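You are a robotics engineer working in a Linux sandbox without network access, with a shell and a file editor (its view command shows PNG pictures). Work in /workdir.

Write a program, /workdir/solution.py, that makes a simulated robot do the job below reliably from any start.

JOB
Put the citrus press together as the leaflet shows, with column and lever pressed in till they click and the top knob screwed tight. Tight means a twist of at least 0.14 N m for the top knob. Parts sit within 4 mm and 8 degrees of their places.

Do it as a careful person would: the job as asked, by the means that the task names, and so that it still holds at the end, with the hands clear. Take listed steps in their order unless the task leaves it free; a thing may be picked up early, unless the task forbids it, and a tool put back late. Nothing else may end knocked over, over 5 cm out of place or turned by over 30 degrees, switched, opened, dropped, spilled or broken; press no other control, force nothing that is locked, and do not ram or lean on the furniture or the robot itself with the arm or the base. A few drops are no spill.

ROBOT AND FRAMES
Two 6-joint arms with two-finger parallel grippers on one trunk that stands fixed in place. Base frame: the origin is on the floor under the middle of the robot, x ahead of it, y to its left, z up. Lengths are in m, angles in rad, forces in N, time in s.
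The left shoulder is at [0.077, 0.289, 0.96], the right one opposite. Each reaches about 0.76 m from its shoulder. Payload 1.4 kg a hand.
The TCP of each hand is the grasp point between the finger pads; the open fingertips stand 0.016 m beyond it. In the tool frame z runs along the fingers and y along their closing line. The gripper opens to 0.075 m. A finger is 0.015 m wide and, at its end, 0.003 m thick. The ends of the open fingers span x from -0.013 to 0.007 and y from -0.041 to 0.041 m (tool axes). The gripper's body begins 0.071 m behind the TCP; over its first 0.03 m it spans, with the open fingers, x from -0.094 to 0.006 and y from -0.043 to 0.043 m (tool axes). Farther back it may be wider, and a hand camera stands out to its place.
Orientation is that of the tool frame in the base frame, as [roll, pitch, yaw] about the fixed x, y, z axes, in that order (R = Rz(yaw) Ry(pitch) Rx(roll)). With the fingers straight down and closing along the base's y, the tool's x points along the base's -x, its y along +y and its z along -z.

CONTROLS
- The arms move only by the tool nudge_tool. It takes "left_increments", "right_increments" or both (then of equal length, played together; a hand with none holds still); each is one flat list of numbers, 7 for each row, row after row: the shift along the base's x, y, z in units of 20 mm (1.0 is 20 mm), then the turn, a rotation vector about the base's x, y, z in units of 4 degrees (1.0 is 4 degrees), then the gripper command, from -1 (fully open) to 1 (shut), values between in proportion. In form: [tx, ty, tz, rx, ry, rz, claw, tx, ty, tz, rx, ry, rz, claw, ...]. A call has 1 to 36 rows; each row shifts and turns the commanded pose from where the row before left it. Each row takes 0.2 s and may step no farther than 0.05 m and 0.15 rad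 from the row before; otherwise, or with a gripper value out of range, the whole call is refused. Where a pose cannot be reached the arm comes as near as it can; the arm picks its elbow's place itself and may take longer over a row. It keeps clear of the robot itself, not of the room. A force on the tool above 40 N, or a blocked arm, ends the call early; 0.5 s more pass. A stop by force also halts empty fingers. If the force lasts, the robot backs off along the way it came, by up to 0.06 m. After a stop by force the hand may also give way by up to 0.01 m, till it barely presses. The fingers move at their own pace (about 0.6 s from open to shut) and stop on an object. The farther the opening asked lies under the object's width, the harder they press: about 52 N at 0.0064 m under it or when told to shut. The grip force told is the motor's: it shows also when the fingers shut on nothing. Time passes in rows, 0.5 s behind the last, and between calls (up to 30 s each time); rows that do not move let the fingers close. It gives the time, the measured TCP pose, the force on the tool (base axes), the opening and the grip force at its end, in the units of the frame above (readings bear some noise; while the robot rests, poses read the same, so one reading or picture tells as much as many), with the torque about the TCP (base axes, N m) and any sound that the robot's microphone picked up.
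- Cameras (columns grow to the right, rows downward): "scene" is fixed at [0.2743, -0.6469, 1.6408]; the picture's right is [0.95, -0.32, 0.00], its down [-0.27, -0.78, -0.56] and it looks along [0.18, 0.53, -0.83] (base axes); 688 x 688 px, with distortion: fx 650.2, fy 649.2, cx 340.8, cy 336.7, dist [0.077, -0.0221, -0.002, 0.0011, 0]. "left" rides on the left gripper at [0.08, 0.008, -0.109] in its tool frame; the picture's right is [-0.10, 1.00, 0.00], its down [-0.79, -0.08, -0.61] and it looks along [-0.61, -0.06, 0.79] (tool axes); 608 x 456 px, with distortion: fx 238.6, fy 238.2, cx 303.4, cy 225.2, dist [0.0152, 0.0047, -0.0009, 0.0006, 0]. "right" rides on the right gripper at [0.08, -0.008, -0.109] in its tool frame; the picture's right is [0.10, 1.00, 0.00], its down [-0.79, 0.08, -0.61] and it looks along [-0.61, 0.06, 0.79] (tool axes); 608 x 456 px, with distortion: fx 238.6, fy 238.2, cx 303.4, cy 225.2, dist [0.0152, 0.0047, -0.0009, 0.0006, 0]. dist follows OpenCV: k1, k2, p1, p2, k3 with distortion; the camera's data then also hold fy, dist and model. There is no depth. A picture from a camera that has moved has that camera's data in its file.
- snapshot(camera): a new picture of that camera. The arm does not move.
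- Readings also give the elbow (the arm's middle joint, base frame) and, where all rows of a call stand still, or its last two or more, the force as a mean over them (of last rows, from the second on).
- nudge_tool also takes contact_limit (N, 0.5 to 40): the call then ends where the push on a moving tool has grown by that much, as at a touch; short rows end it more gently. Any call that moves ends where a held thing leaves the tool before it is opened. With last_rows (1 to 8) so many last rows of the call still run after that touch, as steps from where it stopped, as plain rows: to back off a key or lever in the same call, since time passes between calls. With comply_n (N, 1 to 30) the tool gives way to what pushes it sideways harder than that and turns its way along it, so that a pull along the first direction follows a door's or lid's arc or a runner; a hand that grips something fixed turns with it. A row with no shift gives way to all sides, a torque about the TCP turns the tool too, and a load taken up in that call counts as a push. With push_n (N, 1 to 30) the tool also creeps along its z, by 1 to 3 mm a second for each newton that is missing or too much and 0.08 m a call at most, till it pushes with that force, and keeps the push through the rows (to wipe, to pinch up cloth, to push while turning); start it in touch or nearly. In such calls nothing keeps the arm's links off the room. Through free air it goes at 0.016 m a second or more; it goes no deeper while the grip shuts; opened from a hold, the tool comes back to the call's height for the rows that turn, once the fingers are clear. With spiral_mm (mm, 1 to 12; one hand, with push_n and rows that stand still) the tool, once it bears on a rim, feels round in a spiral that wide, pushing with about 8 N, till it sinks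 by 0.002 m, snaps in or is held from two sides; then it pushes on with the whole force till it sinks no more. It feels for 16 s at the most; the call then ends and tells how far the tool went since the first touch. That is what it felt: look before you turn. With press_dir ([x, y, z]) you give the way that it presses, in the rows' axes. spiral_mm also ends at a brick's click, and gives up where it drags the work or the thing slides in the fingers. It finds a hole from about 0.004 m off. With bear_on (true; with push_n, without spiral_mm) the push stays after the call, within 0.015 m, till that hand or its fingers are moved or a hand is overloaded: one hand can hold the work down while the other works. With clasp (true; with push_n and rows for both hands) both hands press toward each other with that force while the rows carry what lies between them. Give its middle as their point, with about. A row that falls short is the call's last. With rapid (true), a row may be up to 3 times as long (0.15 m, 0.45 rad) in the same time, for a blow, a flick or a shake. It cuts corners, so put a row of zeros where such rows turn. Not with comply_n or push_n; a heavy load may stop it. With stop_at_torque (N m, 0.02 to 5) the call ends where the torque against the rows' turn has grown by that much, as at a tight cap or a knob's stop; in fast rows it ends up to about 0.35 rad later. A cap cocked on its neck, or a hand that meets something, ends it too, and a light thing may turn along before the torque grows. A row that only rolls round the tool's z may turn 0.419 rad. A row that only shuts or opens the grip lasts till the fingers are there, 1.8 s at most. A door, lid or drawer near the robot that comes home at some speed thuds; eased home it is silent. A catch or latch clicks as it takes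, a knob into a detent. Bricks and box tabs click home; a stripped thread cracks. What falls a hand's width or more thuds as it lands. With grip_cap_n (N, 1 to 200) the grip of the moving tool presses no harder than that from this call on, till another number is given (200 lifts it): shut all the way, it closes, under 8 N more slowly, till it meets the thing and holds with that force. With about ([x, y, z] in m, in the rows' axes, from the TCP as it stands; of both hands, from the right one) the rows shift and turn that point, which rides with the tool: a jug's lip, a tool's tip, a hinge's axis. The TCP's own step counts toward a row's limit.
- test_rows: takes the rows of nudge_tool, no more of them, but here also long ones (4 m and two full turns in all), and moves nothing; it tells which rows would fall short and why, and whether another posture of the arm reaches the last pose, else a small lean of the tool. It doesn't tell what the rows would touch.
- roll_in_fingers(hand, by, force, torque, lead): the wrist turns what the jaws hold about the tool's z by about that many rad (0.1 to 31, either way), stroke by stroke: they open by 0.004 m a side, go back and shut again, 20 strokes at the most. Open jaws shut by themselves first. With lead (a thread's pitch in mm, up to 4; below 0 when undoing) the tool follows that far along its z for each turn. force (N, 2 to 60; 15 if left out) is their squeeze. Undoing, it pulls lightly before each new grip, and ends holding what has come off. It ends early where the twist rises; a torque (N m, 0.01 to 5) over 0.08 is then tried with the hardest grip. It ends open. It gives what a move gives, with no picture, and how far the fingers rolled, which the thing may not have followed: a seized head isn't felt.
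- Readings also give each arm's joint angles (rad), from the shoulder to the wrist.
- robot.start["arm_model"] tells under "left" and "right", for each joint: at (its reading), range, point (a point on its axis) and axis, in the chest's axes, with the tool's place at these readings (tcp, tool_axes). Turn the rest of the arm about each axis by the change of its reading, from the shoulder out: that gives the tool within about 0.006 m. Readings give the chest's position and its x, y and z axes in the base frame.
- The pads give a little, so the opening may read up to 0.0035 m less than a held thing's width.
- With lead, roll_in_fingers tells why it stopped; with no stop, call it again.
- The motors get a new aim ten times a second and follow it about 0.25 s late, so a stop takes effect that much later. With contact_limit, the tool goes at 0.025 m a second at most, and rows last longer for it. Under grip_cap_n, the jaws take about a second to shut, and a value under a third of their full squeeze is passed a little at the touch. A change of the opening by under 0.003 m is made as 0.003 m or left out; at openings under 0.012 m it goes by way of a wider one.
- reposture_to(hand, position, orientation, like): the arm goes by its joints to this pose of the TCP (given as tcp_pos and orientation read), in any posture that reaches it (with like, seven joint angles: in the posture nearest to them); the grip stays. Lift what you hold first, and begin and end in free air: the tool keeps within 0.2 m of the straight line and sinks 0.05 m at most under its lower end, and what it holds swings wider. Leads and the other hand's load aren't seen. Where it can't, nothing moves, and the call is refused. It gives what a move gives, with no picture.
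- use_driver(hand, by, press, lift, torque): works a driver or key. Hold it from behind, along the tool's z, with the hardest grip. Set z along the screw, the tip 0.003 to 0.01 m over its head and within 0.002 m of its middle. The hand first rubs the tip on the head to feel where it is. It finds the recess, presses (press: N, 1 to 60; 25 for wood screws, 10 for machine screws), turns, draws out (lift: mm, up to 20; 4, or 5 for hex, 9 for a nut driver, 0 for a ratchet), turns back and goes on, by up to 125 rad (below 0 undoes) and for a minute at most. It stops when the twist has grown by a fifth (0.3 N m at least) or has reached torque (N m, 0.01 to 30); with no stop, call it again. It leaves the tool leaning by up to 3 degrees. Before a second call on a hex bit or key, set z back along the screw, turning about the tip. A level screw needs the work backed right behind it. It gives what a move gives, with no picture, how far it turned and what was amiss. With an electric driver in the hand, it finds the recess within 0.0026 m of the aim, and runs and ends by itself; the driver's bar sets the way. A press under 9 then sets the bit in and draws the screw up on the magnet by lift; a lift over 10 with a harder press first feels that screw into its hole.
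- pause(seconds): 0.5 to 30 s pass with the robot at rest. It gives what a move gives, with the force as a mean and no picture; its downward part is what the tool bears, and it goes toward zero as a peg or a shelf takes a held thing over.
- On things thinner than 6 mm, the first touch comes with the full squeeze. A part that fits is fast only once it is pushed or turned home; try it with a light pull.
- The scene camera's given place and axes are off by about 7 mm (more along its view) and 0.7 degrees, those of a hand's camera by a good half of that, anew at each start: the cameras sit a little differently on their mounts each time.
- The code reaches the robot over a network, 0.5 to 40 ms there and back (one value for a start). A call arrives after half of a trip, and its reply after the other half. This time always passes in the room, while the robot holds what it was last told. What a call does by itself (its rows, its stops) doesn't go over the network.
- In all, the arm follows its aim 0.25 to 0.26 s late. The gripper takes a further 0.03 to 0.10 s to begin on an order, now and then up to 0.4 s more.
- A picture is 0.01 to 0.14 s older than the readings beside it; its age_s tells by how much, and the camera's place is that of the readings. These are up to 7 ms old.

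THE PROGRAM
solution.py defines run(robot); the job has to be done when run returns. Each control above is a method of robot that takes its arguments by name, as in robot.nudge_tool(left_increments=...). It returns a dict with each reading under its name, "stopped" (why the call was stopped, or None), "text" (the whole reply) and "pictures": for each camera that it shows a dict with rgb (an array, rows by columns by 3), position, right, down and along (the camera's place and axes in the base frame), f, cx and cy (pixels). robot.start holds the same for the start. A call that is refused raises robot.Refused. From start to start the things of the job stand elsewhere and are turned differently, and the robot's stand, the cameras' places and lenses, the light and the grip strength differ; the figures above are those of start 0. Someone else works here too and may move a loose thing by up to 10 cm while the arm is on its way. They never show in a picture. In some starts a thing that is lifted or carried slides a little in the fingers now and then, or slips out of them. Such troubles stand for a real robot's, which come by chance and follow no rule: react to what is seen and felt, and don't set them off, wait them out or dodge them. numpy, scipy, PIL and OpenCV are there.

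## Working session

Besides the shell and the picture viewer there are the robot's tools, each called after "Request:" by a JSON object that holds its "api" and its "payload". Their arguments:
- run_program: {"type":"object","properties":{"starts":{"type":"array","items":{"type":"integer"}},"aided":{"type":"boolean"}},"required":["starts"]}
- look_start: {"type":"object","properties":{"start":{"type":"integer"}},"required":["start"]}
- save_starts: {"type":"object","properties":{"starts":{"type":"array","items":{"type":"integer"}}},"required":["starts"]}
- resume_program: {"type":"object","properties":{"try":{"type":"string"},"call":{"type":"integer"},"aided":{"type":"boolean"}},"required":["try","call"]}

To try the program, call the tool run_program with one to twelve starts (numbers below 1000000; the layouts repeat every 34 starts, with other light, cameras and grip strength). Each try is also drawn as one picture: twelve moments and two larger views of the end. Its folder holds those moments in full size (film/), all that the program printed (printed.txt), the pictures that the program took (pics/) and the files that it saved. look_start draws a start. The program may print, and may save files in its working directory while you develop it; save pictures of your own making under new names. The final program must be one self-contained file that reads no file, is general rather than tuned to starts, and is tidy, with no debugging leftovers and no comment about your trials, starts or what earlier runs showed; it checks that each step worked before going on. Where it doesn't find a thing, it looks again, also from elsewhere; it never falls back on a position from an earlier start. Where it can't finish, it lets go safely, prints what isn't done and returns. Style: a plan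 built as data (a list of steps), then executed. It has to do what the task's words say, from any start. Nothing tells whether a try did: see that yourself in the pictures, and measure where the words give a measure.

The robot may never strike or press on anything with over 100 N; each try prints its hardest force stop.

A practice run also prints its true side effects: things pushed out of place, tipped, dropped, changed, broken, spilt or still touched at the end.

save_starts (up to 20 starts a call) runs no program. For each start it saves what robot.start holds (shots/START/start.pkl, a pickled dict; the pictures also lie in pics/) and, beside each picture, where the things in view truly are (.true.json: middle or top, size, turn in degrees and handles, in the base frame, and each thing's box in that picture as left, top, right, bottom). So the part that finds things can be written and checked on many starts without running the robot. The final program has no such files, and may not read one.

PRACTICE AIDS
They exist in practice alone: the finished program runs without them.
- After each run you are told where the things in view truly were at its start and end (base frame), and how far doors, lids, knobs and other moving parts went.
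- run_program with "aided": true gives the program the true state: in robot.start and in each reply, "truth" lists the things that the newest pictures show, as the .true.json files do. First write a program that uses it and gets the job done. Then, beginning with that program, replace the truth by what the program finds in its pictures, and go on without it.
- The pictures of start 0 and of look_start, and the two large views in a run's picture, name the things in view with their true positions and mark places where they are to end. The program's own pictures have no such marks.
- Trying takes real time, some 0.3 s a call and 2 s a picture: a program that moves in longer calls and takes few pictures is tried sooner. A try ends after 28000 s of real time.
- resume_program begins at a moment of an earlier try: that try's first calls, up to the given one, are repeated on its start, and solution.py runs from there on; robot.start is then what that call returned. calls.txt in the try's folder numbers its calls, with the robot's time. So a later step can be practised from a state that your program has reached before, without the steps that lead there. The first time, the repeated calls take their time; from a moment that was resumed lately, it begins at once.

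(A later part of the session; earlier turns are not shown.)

```bash
cd /workdir; cat src/j_hands.py; diff -r src dev/src_ctx13
```

```text
# ---------------------------------------------------------------- taking and setting down

class Hands:
    """Takes parts up, looks at them in the fingers and sets them down."""

    def __init__(self, rig):
        self.rig, self.belief = rig, rig.belief
        self.name, self.held, self.origin = None, None, None

    def reach(self, hand, tool, ignore=()):
        q = self.belief.arms[hand].joints(tool)
        if leeway(q) < 0:
            raise Snag("out of reach")
        self.rig.travel(hand, q, ignore)

    def roomiest(self, hand, tool, width):
        """The opening with which the fingers pass down to a grasp with the most room."""
        room, tools = self.rig.room(hand), np.array([raised(tool, height) for height in np.linspace(0, 0.03, 5)])

        def worth(opening):
            points, radii = gripper_balls(round(opening, 3), True)
            return min(room.to_things(placed(tools, points), radii).min(), 0.008) - 0.03 * opening

        return max((jaw_gap(width, extra) for extra in (0.01, 0.014, 0.018, 0.024)), key=worth)

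    def get_ready(self, hand, opening):
        """Get the other arm out of the way, and set the empty fingers to an opening where they meet nothing in doing so."""
        rig, room = self.rig, self.rig.room(hand, alone=True)
        rig.park(other_hand(hand))
        if min(room.clearance(rig.joints(hand), width, True) for width in np.linspace(rig.opening(hand), opening, 4)) < 0.012:
            rig.park(hand)
        rig.jaws(hand, opening, 200)
        if rig.opening(hand) > opening + 0.004:
            rig.jaws(hand, FULL_OPEN)
            raise Snag("something is between the fingers")

    def make_sure_of(self, name, hand, margin):
        """Look at a part on the way to it; the margin is how many mm and degrees it may have shifted."""
        self.belief.loosen(name, spread_of((margin, margin, 0), (0, 0, margin * (PARTS[name].turns < 9))))
        fit = self.rig.look(hand, [name]).get(name)
        if fit and fit.seen > 30 and fit.support < 0.4 * PARTS[name].crisp:
            raise Snag(f"the {name} is not where it was")

    def pinch(self, name, leg, force):
        """Bring the fingers round a part, looking on the way, and shut them."""
        rig, belief, hand = self.rig, self.belief, leg.hand

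        def grasp(height=0.0):
            return belief.arms[hand].drawn_in(raised(askew(belief.pose(name) @ leg.variant @ leg.grasp, leg.skew), height))

        self.get_ready(hand, FULL_OPEN if leg.skew else self.roomiest(hand, grasp(), leg.width))
        self.reach(hand, grasp(PICK_RISE))
        for height, margin, within in ((0.025, 3.0, 0.002), (0.0, 1.0, 0.0015)):
            self.make_sure_of(name, hand, margin)
            ended = rig.slide(hand, grasp(height))
            if ended:
                raise Snag(ended)
            rig.settle(hand, grasp(height), within, 0.0015 + height / 5, tries=3)
        if gap(rig.tool(hand), grasp())[0] > 0.005:
            raise Snag(f"the fingers do not get round the {name}")
        rig.jaws(hand, 0.0, force)
        if not max(leg.width - 0.005, 0.0005) < rig.opening(hand) < leg.width + (0.025 if leg.skew else 0.003):
            raise Snag(f"the fingers did not close on the {name}")

    def drag(self, name, leg):
        """Slide a thing over the table to the leg's goal."""
        rig, belief, hand = self.rig, self.belief, leg.hand
        self.pinch(name, leg, 200)
        start, lay = rig.tool(hand), belief.pose(name)
        rig.slide(hand, leg.goal @ inv(lay) @ start, 0.006)
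        belief.put(name, shift(*(rig.tool(hand) - start)[:2, 3]) @ lay, resting_doubt(name, 6, 5))
        self.free(hand)
        for camera in (hand, "scene"):
            rig.look(camera, [name])

    def shove(self, name, hand, first, last):
        """Push a part over the table with shut fingers, which go from the first tool pose to the last."""
        rig, lay = self.rig, self.belief.pose(name)
        self.get_ready(hand, SHUT)
        self.reach(hand, raised(first, PICK_RISE))
        self.make_sure_of(name, hand, 3.0)
        first, last = shift(*(self.belief.pose(name) - lay)[:3, 3]) @ [first, last]
        if not rig.slide(hand, first):
            rig.settle(hand, first, 0.002, 0.0015, tries=3)
        if gap(rig.tool(hand), first)[0] < 0.005:
            rig.slide(hand, last, 0.004)
        self.lift(hand)

    def take(self, name, leg, force):
        rig, belief, hand = self.rig, self.belief, leg.hand
        self.pinch(name, leg, force)
        if leg.skew:
            leg = replace(leg, width=max(leg.width, rig.opening(hand)))
            self.see_swing(name, leg)
        self.name, self.held, self.origin = name, leg, belief.pose(name) @ leg.variant
        belief.hand_over(name, hand)
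        belief.loosen(name, belief.in_fingers(name, (0.5, 3, 0.5), (3, 1, 3)))
        if not leg.skew:
            square = belief.in_fingers(name, (50, 0.3, 50), (0.7, 50, 0.7))
            belief.pin(name, hand, rig.tool(hand) @ inv(leg.variant @ leg.grasp), square)
        belief.arms[hand].mass, belief.arms[hand].wobble = PARTS[name].mass, 0.5 if leg.width > 0.008 else 5.0
        self.lift(hand)
        self.look_at_held()

    def lift(self, hand):
        self.rig.slide(hand, self.belief.arms[hand].drawn_in(raised(self.rig.tool(hand), PICK_RISE), 0.025))

    def see_swing(self, name, leg):
        """See how far a part that was pinched askew has swung into line."""
        view, lies, doubt = self.rig.picture(leg.hand), self.belief.pose(name), resting_doubt(name, 5, 6)
        square = lies @ leg.variant @ leg.grasp
        fits = [Fit(view, PARTS[name].mesh, askew(square, share * leg.skew) @ inv(square) @ lies, doubt) for share in (1, 0.7, 0.35, 0)]
        self.belief.put(name, level(max(fits, key=lambda fit: fit.support)), doubt)
        self.rig.study(view, [name])

    def rename(self, change):
        """The held part has turned out to lie in the fingers otherwise than was thought, by a change in its own frame."""
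        self.belief.put(self.name, self.belief.local[self.name] @ change, spread_of(2, 1), self.held.hand)
        self.origin = self.origin @ inv(self.held.variant) @ change @ self.held.variant

    def holds(self):
        held = self.held
        return held is not None and self.rig.opening(held.hand) > max(held.width - (0.02 if held.skew else 0.007), 0.0005)

    def check_hold(self):
        if not self.holds():
            raise Snag(f"the {self.name} slipped out of the fingers")

    def look_at_held(self, others=()):
        self.check_hold()
        self.belief.loosen(self.name, self.belief.slid(self.name, 1.5))
        self.rig.look(self.held.hand, [self.name, *others])

    def tool_for(self, goal):
        self.check_hold()
        return goal @ inv(self.belief.local[self.name] @ self.held.variant)

    def set_down(self, goal):
        rig, hand, name, variant = self.rig, self.held.hand, self.name, self.held.variant
        self.reach(hand, self.tool_for(raised(goal, 0.04)))
        self.look_at_held()
        rig.slide(hand, self.tool_for(raised(goal, 0.008)))
        rig.settle(hand, self.tool_for(raised(goal, 0.005)), 0.003, 0.0015, tries=3)
        rig.slide(hand, self.tool_for(raised(goal, -0.005)), 0.004)
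        self.let_go()
        self.belief.put(name, goal @ inv(variant), resting_doubt(name, 4, 4))
        self.withdraw(hand)
        rig.look(hand, [name])

    def let_go(self):
        rig, hand = self.rig, self.held.hand
        self.belief.hand_over(self.name, None)
        self.belief.arms[hand].mass = 0.0
        rig.slide(hand, rig.tool(hand))
        rig.jaws(hand, jaw_gap(self.held.width, PICK_GAP), 200)
        self.name, self.held = None, None

    def give_up(self):
        """The held part is gone from the fingers."""
        self.belief.forget(self.name)
        self.belief.arms[self.held.hand].mass = 0.0
        self.name, self.held = None, None

    def free(self, hand):
        """Open the fingers if they are shut on something, and get them away from whatever is near."""
        rig = self.rig
        if rig.asked[hand] == 0:
            rig.jaws(hand, jaw_gap(rig.opening(hand), PICK_GAP), 200)
        if rig.room(hand, alone=True).clearance(rig.joints(hand), rig.opening(hand)) < 0.015:
            self.withdraw(hand)

    def way_out(self, hand, tool):
        """The tool pose at the end of the freest straight way out of this one, for the open fingers."""
        room, options = self.rig.room(hand), [(-1.0, tool)]
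        for back, up, length in itertools.product((0, 1, 3), (0, 1), (0.03, 0.06)):
            if back or up:
                way = unit(up * UP - back * tool[:3, 2])
                tools = np.array([shift(*way * d) @ tool for d in np.linspace(0.004, length, 8)])
                q = room.arm.joints(tools)
                if leeway(q).min() > 0:
                    clear = np.minimum(room.clearance(q, self.rig.opening(hand), True), 0.02)
                    options.append((4 * min(clear.min(), 0.004) + clear[-1] + 0.3 * clear.mean() + 0.01 * length, tools[-1]))
        return max(options, key=lambda option: option[0])[1]

    def withdraw(self, hand):
        self.rig.slide(hand, self.way_out(hand, self.rig.tool(hand)), 0.015)

    def enter(self, hand, tool, names):
        """Bring the open fingers round the first of the named parts, and look on the way."""
        local = inv(self.belief.pose(names[0])) @ tool
        self.reach(hand, self.way_out(hand, tool))
        self.rig.look(hand, names)
        self.rig.slide(hand, self.belief.pose(names[0]) @ local)

    def watch(self, hand, target, worker, anew):
        """Bring the free hand's camera to where it sees the target past the working arm, and from another side than that arm's
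        camera or, when it is to look anew, than before."""
        rig = self.rig
        q, rays, aside = rig.viewpoints(hand, target, (0.17, 0.22, 0.28, 0.36))
        centres, radii = arm_balls(self.belief, worker, rig.opening(worker), loaded=False)
        lines = target + unit(rays)[:, None] * np.linspace(0.025, 0.2, 12)[:, None]
        past = np.minimum(Room.to_balls(lines, 0.0, centres, radii), 0.02)
        known = unit(self.belief.pose((hand if anew else worker) + " camera")[:3, 3] - target)
        score = (60 * past - 6 * np.linalg.norm(rays, axis=1) - (4 if anew else 1.5) * abs(unit(rays) @ known) - 0.4 * aside
                 - 2 * abs(unit(rays)[:, 2] - 0.3) - 0.1 * np.linalg.norm(q - rig.joints(hand), axis=1))
        return rig.travel_to_best(hand, q, score)
diff -r src/f_belief.py dev/src_ctx13/f_belief.py
36,37c36,37
<     def drawn_in(self, tool, most=0.005):
<         """The tool pose, or one a little nearer if the arm is too short for it."""
---
>     def drawn_in(self, tool):
>         """The tool pose, or one a few mm nearer if the arm is too short for it."""
39c39
<         tools = np.array([shift(*inward * way) @ tool for way in np.linspace(0, most, 6)])
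---
>         tools = np.array([shift(*inward * way) @ tool for way in np.linspace(0, 0.005, 6)])
diff -r src/j_hands.py dev/src_ctx13/j_hands.py
89c89
<         self.lift(hand)
---
>         rig.slide(hand, raised(rig.tool(hand), PICK_RISE))
104c104
<         self.lift(hand)
---
>         rig.slide(hand, raised(rig.tool(hand), PICK_RISE))
107,109d106
<     def lift(self, hand):
<         self.rig.slide(hand, self.belief.arms[hand].drawn_in(raised(self.rig.tool(hand), PICK_RISE), 0.025))
< 
124,125c121
<         held = self.held
<         return held is not None and self.rig.opening(held.hand) > max(held.width - (0.02 if held.skew else 0.007), 0.0005)
---
>         return self.held is not None and self.rig.opening(self.held.hand) > max(self.held.width - (0.02 if self.held.skew else 0.007), 0.0005)
diff -r src/k_fitter.py dev/src_ctx13/k_fitter.py
90c90
<         for _ in range(6):
---
>         for _ in range(4):
94,95d93
<             if self.shove_instead(step, leg):
<                 continue
119,126d116
<     def shove_instead(self, step, leg):
<         """Shove a far part nearer rather than take it by a very awkward grasp; tells whether that was done."""
<         if self.hands.held or not leg or leg.cost < AWKWARD:
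<             return False
<         middle = carry(self.belief.pose(step.part), PARTS[step.part].balance)
<         return (np.linalg.norm((middle - SHOULDER[leg.hand])[:2]) > FAR
<                 and self.shove(step, best_shove(self.belief, step.part, self.area, self.rig.chance)))
< 
179c169
<         """The pose that the part is to have, reckoned from its host."""
---
>         """The pose that the part is to have, reckoned from its host. On the column its play is used to face it like the base."""
185a176,177
>         elif step.host == "column":
>             frame = frame @ rot_z(0.6 * wrap(heading(base) - heading(frame)))
213,214d204
<             if self.shove_instead(step, leg):
<                 continue
424c414
< PITCH, TIGHT, DRAWN, AWKWARD, ATTEMPTS = 1.25 * MM, 0.28, 0.04, 8.5, 16
---
> PITCH, TIGHT, DRAWN, ATTEMPTS = 1.25 * MM, 0.28, 0.04, 12
```

```bash
cd /workdir; cat src/k_fitter.py
```

```text
# ---------------------------------------------------------------- mounting

@dataclass
class Handle:
    """Where a standing part is pinched to press it in: a height on it, the point of the tool that goes there, the opening."""
    height: float
    point: tuple
    opening: float


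@dataclass
class Step:
    """A part goes onto its host. It meets the host `entry` above its seat, is brought in `rise` above it and comes to rest at
    `rest` before it is pressed in by its handle or screwed down."""
    part: str
    host: str
    entry: float
    rise: float
    rest: float = 0.0
    grip: float = 200
    handle: Handle = None
    screwed: bool = False


class Fitter:
    def __init__(self, rig):
        self.rig, self.belief, self.hands, self.finder = rig, rig.belief, Hands(rig), Finder(rig)
        self.area, self.clicks_before, self.tried, self.left_at = None, 0, [], {}

    def stand_back(self):
        """Put back what is still held, and get both hands clear."""
        rig, hands = self.rig, self.hands
        with suppress(Snag):
            if hands.holds():
                hands.set_down(hands.origin)
        for hand in HANDS:
            with suppress(Snag):
                if not (hands.holds() and hands.held.hand == hand):
                    hands.free(hand)
                    rig.park(hand)

    def carry_out(self, action, step):
        """Do one entry of the plan, and after a snag take stock and try anew."""
        self.tried, snagged = [], False
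        for _ in range(ATTEMPTS):
            try:
                if snagged:
                    self.take_stock(step)
                return action(self, step)
            except Snag as snag:
                print(f"{step.part}: {snag}")
                log('SNAG',snag)
                snagged = True
        raise Snag(f"the {step.part} gives too much trouble")

    def survey(self, _):
        """Find all things, and learn how the arms' readings are off."""
        self.finder.search()
        for hand in HANDS:
            self.finder.calibrate(hand)
        self.area = cv2.convexHull(np.vstack([carry(self.belief.pose(step.part), PARTS[step.part].hull)[:, :2]
                                              for step in (BASE, *STEPS)]).astype(np.float32))[:, 0]

    def draw_near(self, step):
        """Slide the base a little toward the nearer arm if its socket is at the edge of reach."""
        self.get_bearings(step)
        part, lies = PARTS[step.part], self.belief.pose(step.part)
        hand = nearer_first(lies[:3, 3])[0]
        way, room = (SHOULDER[hand] - lies[:3, 3]) * (1, 1, 0), Room(self.belief, hand, [step.part])
        goal = shift(*DRAWN * unit(way)) @ lies
        if np.linalg.norm(way) > FAR and room.to_things(carry(goal, part.hull)) > 0.008:
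            grasps, price, widths = part.grasps
            ends = [Access(room, grasps, widths, T[None], PICK_RISE, PICK_GAP, 0) for T in (lies, goal)]
            for row, cost in zip(*cheapest_grasps(price, ends)):
                self.hands.drag(step.part, Leg(hand, grasps[row], widths[row], UPRIGHT, goal, cost, True))

    def bring_near(self, step):
        """Move a part to a free spot if those that go on before it would cut it off."""
        hands, name = self.hands, step.part
        coming = [(PARTS[before.part], self.seat(before)) for before in STEPS[:STEPS.index(step)]]

        def way_to_spot():
            return self.ways(step, 0, coming).best(direct=False) or self.ways(step, 1, coming).best(direct=False)

        self.finder.search()
        if name in self.left_at and not hands.held and gap(self.left_at[name], self.belief.pose(name))[0] < 0.015:
            return
        for _ in range(6):
            if not (hands.held or self.ways(step, 0, coming).gets_cut_off()):
                break
            leg = way_to_spot()
            if self.shove_instead(step, leg):
                continue
            if leg and not hands.held:
                self.tried.append(leg)
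                hands.take(name, leg, step.grip)
                leg = way_to_spot()
            if hands.held:
                hands.set_down(leg.goal if leg else hands.origin)
                if leg:
                    break
            elif not self.shove(step, best_shove(self.belief, name, self.area, self.rig.chance)):
                break
        self.left_at[name] = self.belief.pose(name)

    def ways(self, step, daring, coming=()):
        return Ways(self.belief, step.part, self.seat(step), step.rise, self.area, self.hands.held, self.tried, coming, daring)

    def shove(self, step, stroke):
        """Give the part a push, if there is a way to, and see where it ends."""
        log('SHOVE',stroke and stroke[0])
        if stroke:
            self.hands.shove(step.part, *stroke)
            self.take_stock(step)
        return bool(stroke)

    def shove_instead(self, step, leg):
        """Shove a far part nearer rather than take it by a very awkward grasp; tells whether that was done."""
        if self.hands.held or not leg or leg.cost < AWKWARD:
            return False
        middle = carry(self.belief.pose(step.part), PARTS[step.part].balance)
        return (np.linalg.norm((middle - SHOULDER[leg.hand])[:2]) > FAR
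                and self.shove(step, best_shove(self.belief, step.part, self.area, self.rig.chance)))

    def fit(self, step):
        """Mount a part and make it fast."""
        self.get_bearings(step)
        if self.hands.held or not self.seated(step):
            self.mount(step)
        if step.handle and not self.clicked():
            self.press_home(step)
        if step.screwed:
            self.screw(step)
        self.belief.hand_over(step.part, step.host)

    def get_bearings(self, step):
        """Find anew whatever is no longer seen where it was."""
        rig, belief, finder = self.rig, self.belief, self.finder
        rig.look("scene")
        if rig.missed["base"] > 1:
            finder.find_base(finder.tour([], ()))
        if not self.hands.held:
            finder.search()
            for name in belief.parts(None):
                if rig.missed[name] > 1 and name != "base" and not (name == step.part and self.seated(step)):
                    spot = carry(belief.pose(name), PARTS[name].mesh.centre)
                    log('doubted',name)
                    belief.forget(name)
                    finder.search(finder.close_ups(spot))

    def take_stock(self, step):
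        """After a snag: get the hands free and find out where the part has got to."""
        rig, hands, belief, name = self.rig, self.hands, self.belief, step.part
        for hand in HANDS:
            rig.anchor(hand)
        if hands.holds():
            return rig.park(other_hand(hands.held.hand))
        last = belief.pose(name) if name in belief.local else None
        if hands.held:
            hands.give_up()
        for hand in HANDS:
            hands.free(hand)
        if step is BASE:
            return
        seat, lost = self.seat(step), last is None
        last = raised(seat, step.entry) if lost else last
        belief.forget(name)
        on_host = np.linalg.norm(last[:2, 3] - seat[:2, 3]) < 0.05
        views = self.finder.close_ups(carry(seat, PARTS[name].mesh.centre) if on_host else
                                      np.r_[carry(last, PARTS[name].mesh.centre)[:2], TABLE_TOP + 0.02])
        heights = np.arange(step.rest, min(last[2, 3] - seat[2, 3], step.entry) + 0.012, 0.012)
        poses = [last] + [raised(seat, height) for height in heights]
        if not (on_host and self.finder.find_among(name, poses, views, 0.6 if lost else 0.72)):
            self.finder.search(views)

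    def seat(self, step):
        """The pose that the part is to have, reckoned from its host."""
        host, base = PARTS[step.host], self.belief.pose("base")
        if self.belief.carrier.get(step.host) is None:
            return base @ PARTS[step.part].seat
        frame = min(self.belief.pose(step.host) @ host.alike @ inv(host.seat), key=lambda T: gap(T, base)[1])
        if host.turns > 4:
            frame = pose(self.belief.pose(step.host)[:3, 3], base[:3, :3]) @ inv(host.seat)
        return frame @ PARTS[step.part].seat

    def off_seat(self, step):
        seat, lies = self.seat(step), self.belief.pose(step.part)
        return min((twist_between(seat, T) for T in lies @ PARTS[step.part].alike), key=lambda twist: twist[3:] @ twist[3:])

    def seated(self, step):
        off = self.off_seat(step)
        return np.linalg.norm(off[:2]) < 0.0035 and -0.004 < off[2] < step.rest + 0.0035 and np.linalg.norm(off[3:]) < 7 * DEG

    def next_leg(self, step, daring):
        held, ways = self.hands.held, self.ways(step, daring)
        unfit = held and (held.skew or sum(leg is held for leg in self.tried) > 2)
        return (unfit and ways.best(direct=False)) or ways.best()

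    def mount(self, step):
        """Take the part and bring it to its seat: by way of the table if no one grasp will do, and after a shove if none will."""
        hands = self.hands
        for _ in range(10):
            leg = self.next_leg(step, 0)
            stroke = not (leg or hands.held) and best_shove(self.belief, step.part, self.area, self.rig.chance)
            if not (leg or (stroke and self.tried and self.rig.chance.random() < 0.5)):
                leg = self.next_leg(step, 1)
            if not (leg or hands.held):
                if not self.shove(step, stroke):
                    raise Snag(f"no way to get at the {step.part}")
                continue
            if self.shove_instead(step, leg):
                continue
            self.tried.append(hands.held or leg)
            if not hands.held:
                hands.take(step.part, leg, step.grip)
            elif not (leg and leg.final):
                hands.set_down(leg.goal if leg else hands.origin)
            else:
                try:
                    return self.insert(step, leg)
                except Snag:
                    self.draw_out(step)
                    raise
        raise Snag(f"no grasp brings the {step.part} to its seat")

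    def draw_out(self, step):
        """Lift a part that is still held straight off its host. A column that stood high by its stud's length is end for end."""
        rig, hands = self.rig, self.hands
        if hands.holds():
            off = self.off_seat(step)
            if np.linalg.norm(off[:2]) < 0.015 and off[2] < step.rise - 0.005:
                rig.slide(hands.held.hand, raised(rig.tool(hands.held.hand), step.rise - off[2]), 0.007)
                if step.part == "column" and 0.009 < off[2] < 0.015:
                    hands.rename(END_FOR_END)

    def insert(self, step, leg):
        rig, hands, belief, hand, name = self.rig, self.hands, self.belief, leg.hand, step.part
        turn, helper = inv(self.seat(step)) @ leg.goal, other_hand(hand)

        def at(height):
            return hands.tool_for(raised(self.seat(step) @ turn, height))

        def height():
            return self.off_seat(step)[2]

        def sunk_to(level, pushes, guided=False):
            for force, stir in pushes:
                if rig.opening(hand) > 1.03 * pinched + 0.0005:
                    raise Snag(f"the {name} is being prised out of the fingers")
                if height() < level:
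                    break
                if guided:
                    belief.unsettle(hand, spread_of(1, 0.4))
                    belief.pin(name, step.host, at(height()) @ belief.local[name], spread_of((0.6, 0.6, 50), 2))
                rig.trim(hand, -0.6 * self.off_seat(step) * (1, 1, 0, 0, 0, 0))
                rig.press(hand, at(height() - 0.001), force, stir, 2 + int(stir / 0.00025))
                self.trace(step, level)
            return height() < level

        hands.reach(hand, at(step.rise))
        hands.look_at_held()
        rig.slide(hand, at(step.entry + 0.008))
        self.clicks_before, watched, pinched = rig.clicks, False, rig.opening(hand)
        for attempt in range(4):
            hands.look_at_held([step.host])
            belief.unsettle(hand, spread_of(1.2, 0.5))
            if watched:
                rig.look(helper, [name, step.host])
            watched = hands.watch(helper, carry(self.seat(step), (0, 0, step.entry + 0.005)), hand, watched) or watched
            rig.look(helper if watched else "scene", [name, step.host])
            if rig.missed["base"] > 1:
                raise Snag("the base is not where it was")
            rig.settle(hand, at(step.entry + 0.003), point=belief.local[name][:3, 3])
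            rig.slide(hand, at(step.entry - 0.001), 0.002)
            self.trace(step, step.entry - 0.001)
            if sunk_to(max(step.entry - 0.006, step.rest + 0.002), [(force, stir * (1 + attempt / 2)) for force, stir in FEELING]):
                break
            rig.slide(hand, at(step.entry + 0.008))
        else:
            raise Snag(f"the {name} does not go in")
        for level in np.arange(step.rest, height() - 0.002, 0.025)[::-1]:
            rig.slide(hand, at(level), 0.007)
            self.trace(step, level)
            if not sunk_to(level + 0.008, UNJAMMING, step.host == "column"):
                raise Snag(f"the {name} jams")
        rig.press(hand, at(step.rest), 4)
        self.trace(step, 0)
        if step.screwed:
            self.start_thread(hand, at(step.rest))
        elif step.handle:
            self.bear_down(hand, 21, 0.003)
        hands.let_go()
        hands.withdraw(hand)
        belief.loosen(name, spread_of((2, 2, 3), 1.3))
        if watched:
            rig.look(helper, [name])
        rig.look(hand, [name])
        self.trace(step, 0)
        if not self.seated(step) or rig.missed[name] > 1:
            if not (step.handle and self.clicked()):
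                raise Snag(f"the {name} is not on its seat")
            belief.put(name, self.seat(step) @ turn, spread_of(1.5, 1))

    def trace(self, step, level):
        pass

    def clicked(self):
        return self.rig.clicks > self.clicks_before

    def bear_down(self, hand, most, give):
        """Push down harder and harder till a click is heard, the part slides in the fingers or the arm is strained too far."""
        rig, goal = self.rig, self.rig.tool(hand)
        for force in np.arange(9, min(most, 0.36 / rig.strain(hand, rig.joints(hand))), 3.7):
            if self.clicked() or rig.tool(hand)[2, 3] < goal[2, 3] - give - 0.002:
                break
            rig.jab(hand, goal, force)
            log('jab',force,tw(goal,rig.tool(hand)),self.clicked())

    def press_home(self, step):
        """Pinch a part that stands loose in its socket from above, and press it in."""
        rig, hands, belief, name, handle = self.rig, self.hands, self.belief, step.part, step.handle
        spot, options = carry(belief.pose(name), (0, 0, handle.height)), []
        for hand in HANDS:
            room = rig.room(hand, alone=True)
            for tilt, turn in itertools.product(np.arange(10, 91, 5) * DEG, np.arange(-90, 91, 15) * DEG):
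                axes = aimed(np.arctan2(*(spot - SHOULDER[hand])[1::-1]) + turn, tilt)
                tool = pose(spot - axes @ handle.point, axes)
                q = room.arm.joints(np.array([tool, raised(tool, 0.03)]))
                if leeway(q).min() > 0.2 and room.clearance(q, handle.opening, True).min() > 0.001:
                    options.append((rig.strain(hand, q[0]) * rig.chance.uniform(1, 1.2) + 0.001 * abs(turn), hand, tool))
        if not options:
            raise Snag(f"no way to press the {name} in")
        _, hand, tool = min(options, key=lambda option: option[0])
        grasp = inv(belief.pose(name)) @ tool
        hands.get_ready(hand, handle.opening)
        hands.enter(hand, belief.pose(name) @ grasp, [name])
        rig.settle(hand, belief.pose(name) @ grasp, 0.001, tries=4)
        rig.jaws(hand, 0.0)
        self.bear_down(hand, 48, 0.007)
        rig.jaws(hand, handle.opening)
        hands.withdraw(hand)
        rig.look(hand, [name])
        if not self.clicked():
            raise Snag(f"the {name} does not click")

    def start_thread(self, hand, tool):
        """Turn the held knob onto its thread as far as the arm can."""
        rig, name = self.rig, self.hands.name
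        axis, room = pose(self.belief.pose(name)[:3, 3]), rig.room(hand, [name])
        q = room.arm.joints(np.array([axis @ rot_z(-k * 6 * DEG) @ inv(axis) @ tool for k in range(1, 9)]))
        able = leeway(q) > 0.15
        able[able] = room.clearance(q[able], rig.opening(hand) + PICK_GAP) > 0.008
        if able[0]:
            rig.follow(hand, q[np.cumprod(able) > 0])

    def screw(self, step):
        """Run the knob down with a light grip that slips when it is home, then twist it tight with a firm one."""
        rig, hands, belief, name = self.rig, self.hands, self.belief, step.part
        sweep = widest_sweep(belief, name, self.seat(step))
        if sweep is None:
            raise Snag(f"no way to turn the {name}")
        hand, span, wide = sweep.hand, sweep.first - sweep.last, jaw_gap(sweep.width, PICK_GAP)
        middle = sweep.first - span / 2

        def at(angle):
            return sweep.tool(belief.pose(name)[:3, 3], angle)

        def swing(end):
            start = middle + wrap(heading(rig.tool(hand) @ inv(sweep.grasp)) - middle)
            angles = np.linspace(start, end, 40)
            q = belief.arms[hand].joints(np.array([at(angle) for angle in angles]))
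            way = np.r_[0, np.cumsum(np.nan_to_num(abs(np.diff(q, axis=0)).max(1)))]
            angles = np.interp(way[-1] * eased(1 + int(way[-1] / 0.12)), way, angles)
            return rig.follow(hand, belief.arms[hand].joints(np.array([at(angle) for angle in angles])))

        def regrip(end):
            rig.jaws(hand, wide, 200)
            ended = swing(end)
            if ended:
                raise Snag(ended)

        def height():
            belief.loosen(name, spread_of((0.1, 0.1, 1.5), 0.1))
            rig.look(hand, [name])
            return self.off_seat(step)[2]

        def twisted_tight():
            start = middle + min(span / 2, 25 * DEG)
            swing(start)
            swing(start - 3 * DEG)
            idle = max(rig.twisting(hand), 0.05)
            rig.jaws(hand, 0.0, 40)
            for angle in start - np.arange(4 * DEG, min(span, 42 * DEG), 1.2 * DEG):
                if swing(angle) or rig.twisting(hand) > idle + TIGHT:
                    break
            tight = rig.twisting(hand) > idle + TIGHT
            log('tight',tight,idle,rig.twisting(hand),(start-angle)/DEG)
            regrip(middle)
            return tight

        hands.get_ready(hand, wide)
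        hands.enter(hand, at(middle), [name])
        for _ in range(14):
            rig.settle(hand, at(middle), 0.0015, 0.002, tries=2)
            to_go = height() / PITCH * 2 * np.pi
            log('to go',to_go)
            if to_go < 4 and twisted_tight():
                return hands.withdraw(hand)
            swing(sweep.first)
            strokes = int(np.clip(to_go / span + 1, 1, 9 / span + 1))
            for stroke in range(strokes):
                rig.jaws(hand, 0.0, 12)
                if swing(sweep.last) or stroke == strokes - 1:
                    break
                regrip(sweep.first)
            rig.jaws(hand, wide, 200)
            rig.look(hand, [name])
            regrip(middle)
        raise Snag(f"the {name} does not get tight")


PITCH, TIGHT, DRAWN, AWKWARD, ATTEMPTS = 1.25 * MM, 0.28, 0.04, 8.5, 16
FEELING = [(2, 0), (3, 0), (3, 0.001), (3, 0.0015), (4, 0.002), (4, 0.0035), (6, 0.002)]
UNJAMMING = [(5, 0), (7, 0.002), (10, 0.003)]

BASE = Step("base", "table", 0.0, 0.0)
STEPS = [
    Step("column", "base", 0.027, 0.045, rest=0.001, handle=Handle(0.211, (0.003, 0, 0.012), 0.022)),
    Step("cup", "base", 0.003, 0.03, grip=20),
    Step("spacer", "column", 0.177, 0.2),
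    Step("ring arm", "column", 0.137, 0.16),
    Step("funnel", "ring arm", 0.022, 0.045, grip=30),
    Step("strainer", "funnel", 0.012, 0.04, grip=25),
    Step("spring", "column", 0.11, 0.133, grip=20),
    Step("head", "column", 0.062, 0.085),
    Step("buffer", "column", 0.017, 0.04, grip=20),
    Step("knob", "column", 0.012, 0.025, rest=0.008, screwed=True),
    Step("lever", "head", 0.0206, 0.035, rest=0.001, handle=Handle(0.108, (-0.003, 0, 0.004), 0.04)),
]
PLAN = [(Fitter.survey, BASE), (Fitter.draw_near, BASE),
        *(entry for k, step in enumerate(STEPS, 1)
          for entry in [*((Fitter.bring_near, later) for later in STEPS[k:]), (Fitter.fit, step)])]


def run(robot):
    fitter, left = Fitter(Rig(robot)), list(PLAN)
    try:
        while left:
            fitter.carry_out(*left[0])
            left.pop(0)
    except Snag as snag:
        print(f"Stopped: {snag}. Not done: {', '.join(step.part for action, step in left if action is Fitter.fit)}.")
    fitter.stand_back()
```

```bash
cd /workdir; cat dev/t49.py | head -60; echo ------; cat dev/lib.py | head -80; echo -----; ls shots | head -50; sed -n 270,312p src/g_ways.py; grep -l "Ways(" dev/*.py
```

```text
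import glob,re
rows=[]
for d in sorted(glob.glob('/workdir/runs/0[456]*_start*')):
    try: L=open(d+'/log.txt').read().splitlines(); M=open(d+'/moves.txt').read().splitlines()
    except Exception: continue
    mv=[]
    for m in M:
        g=re.match(r'(\d+) (\d+) (\w) \d+ \[([^\]]*)\]',m)
        if g: mv.append((int(g[2]),g[3],float(g[4].split()[2])))
    cur=None
    for l in L:
        g=re.match(r' *([\d.]+) best (.*?) (left|right) skew (-?\d+) cost ([\d.]+) final (\w+)',l)
        if g and not (cur and cur.get('done') is None and False):
            if cur and cur['res'] is None and cur['looks']: rows.append(cur)
            cur=dict(run=d.split('/')[-1],t=g[1],part=g[2],hand=g[3],skew=int(g[4]),cost=float(g[5]),looks=[],res=None)
        g=re.match(r' *[\d.]+ +look (\d+) (left|right)',l)
        if g and cur and cur['res'] is None and g[2]==cur['hand']:
            e=[x[2] for x in mv if x[0]<=int(g[1]) and x[1]==g[2][0]]
            if e: cur['looks'].append(e[-1])
        if cur and cur['res'] is None:
            if ' take ' in l: cur['res']='ok'; rows.append(cur)
            elif 'SNAG' in l: cur['res']=l.split('SNAG')[1].strip()[:40]; rows.append(cur)
            elif 'settle' in l or 'watch' in l: cur['res']=None if 'watch' not in l else 'x'
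R=[r for r in rows if r['looks'] and r['res'] not in(None,'x')]
print(len(R))
import numpy as np
for lo,hi in((0,.55),(.55,.62),(.62,.7),(.7,.8),(.8,1),(1,4)):
    s=[r for r in R if lo<=min(r['looks'][:2])<hi]; print(lo,hi,len(s),'ok',sum(r['res']=='ok' for r in s))
for r in R:
    if min(r['looks'][:2])<0.7: print(r['run'],r['t'],r['part'],r['skew'],r['cost'],np.round(r['looks'][:2],2),r['res'])
------
import sys,glob,pickle
sys.path.insert(0,'/workdir/dev')
for f in sorted(glob.glob('/workdir/src/*.py')): exec(compile(open(f).read(),f,'exec'))
_vi=View.__init__
def _v(s,c,p): _vi(s,c,p); s.rgb=np.asarray(p['rgb'],np.uint8)
View.__init__=_v
def log(*a): print(*a)
np.set_printoptions(precision=2,suppress=True,linewidth=170)
def draw(view,items,sc=2,crop=None):
    im=cv2.resize(view.rgb[...,::-1].astype(np.uint8),None,fx=sc,fy=sc,interpolation=cv2.INTER_CUBIC)
    for u,col in items:
        for p in u: cv2.circle(im,tuple(np.round(((p+0.5)*sc-0.5)*4).astype(int)),2,col,-1,cv2.LINE_AA,2)
    if crop is not None:
        x0,y0,x1,y1=[int(c*sc) for c in crop]; im=np.pad(im,((900,900),(900,900),(0,0)))[y0+900:y1+900,x0+900:x1+900]
    return np.ascontiguousarray(im)
def sheet(ims,cols,name='/workdir/v/a.png'):
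    H=max(i.shape[0] for i in ims); W=max(i.shape[1] for i in ims)
    ims=[np.pad(i,((0,H-i.shape[0]),(0,W-i.shape[1]),(0,0))) for i in ims]
    while len(ims)%cols: ims.append(ims[0]*0)
    cv2.imwrite(name,np.vstack([np.hstack(ims[i:i+cols]) for i in range(0,len(ims),cols)]))
def label(im,s): cv2.putText(im,str(s),(3,14),0,0.5,(0,255,0),1); return im
import json,time,hashlib,os
import cadm
NAME={k:(v if v!='ring' else 'ring arm') for k,v in cadm.NAME.items()}
def layout(s):
    T={}
    for f in glob.glob(f'/workdir/shots/{s}/pics/*.true.json'):
        for t in json.load(open(f))['things']:
            if t['name'] in NAME: T[NAME[t['name']]]=cadm.truepose(t)
    T.setdefault('leaflet',pickle.load(open('/workdir/dev/leaf.pkl','rb'))[s])
    return T
def cached():
    key=open('/workdir/dev/gkey').read().strip(); f=f'/workdir/dev/gr_{key}.pkl'
    if not os.path.exists(f): pickle.dump({n:p.grasps for n,p in PARTS.items() if p.pinches},open(f,'wb'))
    for n,g in pickle.load(open(f,'rb')).items(): PARTS[n].__dict__['grasps']=g
def azt(T): 
    z=T[:3,2]; x=-T[:3,0]; y=T[:3,1]; out=np.cross(y,UP); return round(np.arctan2(out[1],out[0])/DEG),round(np.arctan2(z@unit(out),-z[2])/DEG)

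def state(f):
    cam,rgb,focal,middle,lens,told,b,op,truth=pickle.load(open(f,'rb'))
    v=View(cam,dict(rgb=rgb,f=focal[0],fy=focal[1],cx=middle[0],cy=middle[1],dist=lens,position=told[:3,3],right=told[:3,0],down=told[:3,1],along=told[:3,2]))
    B=Belief(); arms=b.pop('arms'); B.__dict__.update(b)
    for h in HANDS: B.arms[h].__dict__.update(arms[h])
    r=Rig.__new__(Rig); r.belief=B; r.reply={h+'_opening':op[h] for h in HANDS}; r.mask(v); return r,v,truth
def tw(A,B): t=twist_between(A,B); return np.r_[t[:3]*1e3,t[3:]/DEG]
-----
0
1
10
11
12
13
14
15
16
17
18
19
2
20
21
22
23
24
25
26
27
28
29
3
30
31
32
33
4
5
6
7
8
9
        tips[:, 2] = TABLE_TOP + high * min(section[:, 2].max() - TABLE_TOP, 0.03)
        tools = np.tile(np.eye(4), (len(tips), 1, 1))
        tools[:, :3, :3] = aimed(np.arctan2(*(middle - SHOULDER[hand])[1::-1]) + turn, tilt) @ turning(2, roll)
        tools[:, :3, 3] = tips - 0.016 * tools[:, :3, 2]
        stations = [shift(*move) @ tools for move in (PICK_RISE * UP, 0.02 * UP, 0.006 * UP, way * SHOVE / 2, way * SHOVE)]
        q = belief.arms[hand].joints(np.stack(stations, 1))
        able = np.flatnonzero(leeway(q).min(1) > 0.06)
        clear = np.minimum(Room(belief, hand).clearance(q[able, :3], SHUT, True).min(1),
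                           Room(belief, hand, [name]).clearance(q[able, 3:], SHUT, True).min(1))
        cost = tightness(clear, 0.5) + 1.5 * high[able] + 20 * back[able] + 3 * np.maximum(0.25 - leeway(q[able]).min(1), 0)
        cost += chance.uniform(0, 0.3, len(cost))
        if np.isfinite(cost).any():
            return hand, tools[able[cost.argmin()]], stations[-1][able[cost.argmin()]]
    return None


@dataclass
class Sweep:
    """A grasp of an upright round part, and the headings between which the hand can swing it."""
    hand: str
    grasp: np.ndarray
    width: float
    first: float
    last: float

    def tool(self, place, angle):
        return pose(place) @ rot_z(angle) @ self.grasp


def widest_sweep(belief, name, seat):
    """The best way to turn a part clockwise, stroke by stroke, till it is down on its seat; None if there is none."""
    pace, options = 7.5 * DEG, []
    headings = np.array([pose(seat[:3, 3]) @ rot_z(k * pace) for k in range(48)])
    for hand in HANDS:
        room = Room(belief, hand, [name])
        for grasp, price, width in zip(*PARTS[name].grasps):
            q = room.arm.joints(headings @ grasp)
            able = (leeway(q) > 0.13) & (abs(q[:, 4]) < 1.15) & (grasp[2, 2] < -0.1)
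            tips = carry(grasp, gripper_balls(round(width, 3), True)[0])[:, 2].min()
            if price < 1.8 and tips > 0.003 and able.sum() > 2:
                able[able] = room.clearance(q[able], jaw_gap(width, PICK_GAP)) > 0.004
                runs = ndimage.label(np.r_[able, able])[0]
                run = np.flatnonzero(runs == np.bincount(runs[runs > 0], minlength=2).argmax())[:40]
dev/cand_a.py
dev/e6.py
dev/good_040.py
dev/replay.py
dev/t15.py
dev/t30.py
dev/t31.py
dev/t37.py
dev/t38.py
dev/t46.py
dev/t9.py
```

```bash
cd /workdir; cat dev/t53.py; cat dev/build.py
```

```text
from lib import *
out=[]
for d in sys.argv[1:]:
    d='/workdir/runs/'+d
    cp=sorted(glob.glob(d+'/cp_*.pkl'),key=lambda f:int(f.split('_')[-1][:-4]))[0]
    _,b0,_,_,_=pickle.load(open(cp,'rb'))
    for f in sorted(glob.glob(d+'/o/*_right.pkl')):
        r,v,_=state(f); B=r.belief; arm=B.arms['right']; q=arm.q
        if q[2]>1.05 or B.parts('right'): continue
        arm.errors=b0['arms']['right']['errors'].copy(); arm.errors[24:]=0
        for n in ('right camera',): B.local[n]=b0['local'][n]
        for n in B.parts():
            if n!='lever': B.local[n]=b0['local'][n]
        T0=B.pose('right'); cam=B.pose('right camera'); v.pose=cam
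        # one mesh of all parts, in the base frame
        names=[n for n in B.parts() if v.shows(carry(B.pose(n),PARTS[n].hull)).sum()>15]
        best=None
        rad=unit((T0[:3,3]-SHOULDER['right'])*(1,1,0))
        for back in (0,0.01,0.02,0.03):
            C=Belief(); C.__dict__.update(pickle.loads(pickle.dumps({k:x for k,x in B.__dict__.items() if k!='arms'})))
            for h in HANDS: C.arms[h].__dict__.update(pickle.loads(pickle.dumps(B.arms[h].__dict__)))
            C.doubt=np.eye(len(C.doubt))*1e-8
            for n in C.parts(): C.put(n,C.local[n],resting_doubt(n,1,0.5))
            C.arms['right'].errors[24:27]=T0[:3,:3].T@(-rad*back); C.unsettle('right',spread_of(6,1.2))
            C.on_table=lambda n:False
            F={n:C.sight(v,n) for n in sorted(names,key=lambda n:n!='lever')}
            sc=sum(x.seen*(x.support-0.3)*x.good for x in F.values())
            if best is None or sc>best[0]: best=(sc,C.pose('right'),sum(x.good for x in F.values()),len(F))
        A=np.array([rad,np.cross(UP,rad),UP]); t=twist_between(T0,best[1]); qq=backward('right',inv(arm.ends()[0])@best[1]@inv(arm.ends()[1]))-q-arm.bent(q)
        out.append((q[2],f"{d[-9:]} {f[-14:-10]} q {q} good {best[2]}/{best[3]} shift {np.round(A@t[:3]*1e3,1)} turn {np.round(A@t[3:]/DEG,1)} dq {np.round(qq/DEG,1)}"))
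for _,s in sorted(out): print(s)
# usage: build.py [dev files...]  -> solution.py
import sys,glob,hashlib,os,subprocess
src=''.join(open(f).read() for f in sorted(glob.glob('/workdir/src/*.py')))
if len(sys.argv)>1:
    key=open('/workdir/dev/gkey').read().strip(); f=f'/workdir/dev/gr_{key}.pkl'
    if not os.path.exists(f): subprocess.run(['python','-c','import sys;sys.path.insert(0,"/workdir/dev");from lib import *;cached()'])
    src+=f'\n_GRASPS={f!r}\n'+''.join(open('/workdir/dev/'+f+'.py').read() for f in sys.argv[1:])
else:
    import re
    src=re.sub(r'(?m)^ *(log|self\.trace)\(.*\n','',src).replace('    def trace(self, step, level):\n        pass\n\n','')
open('/workdir/solution.py','w').write(src); compile(src,'s','exec'); print(len(src.splitlines()),'lines')
```

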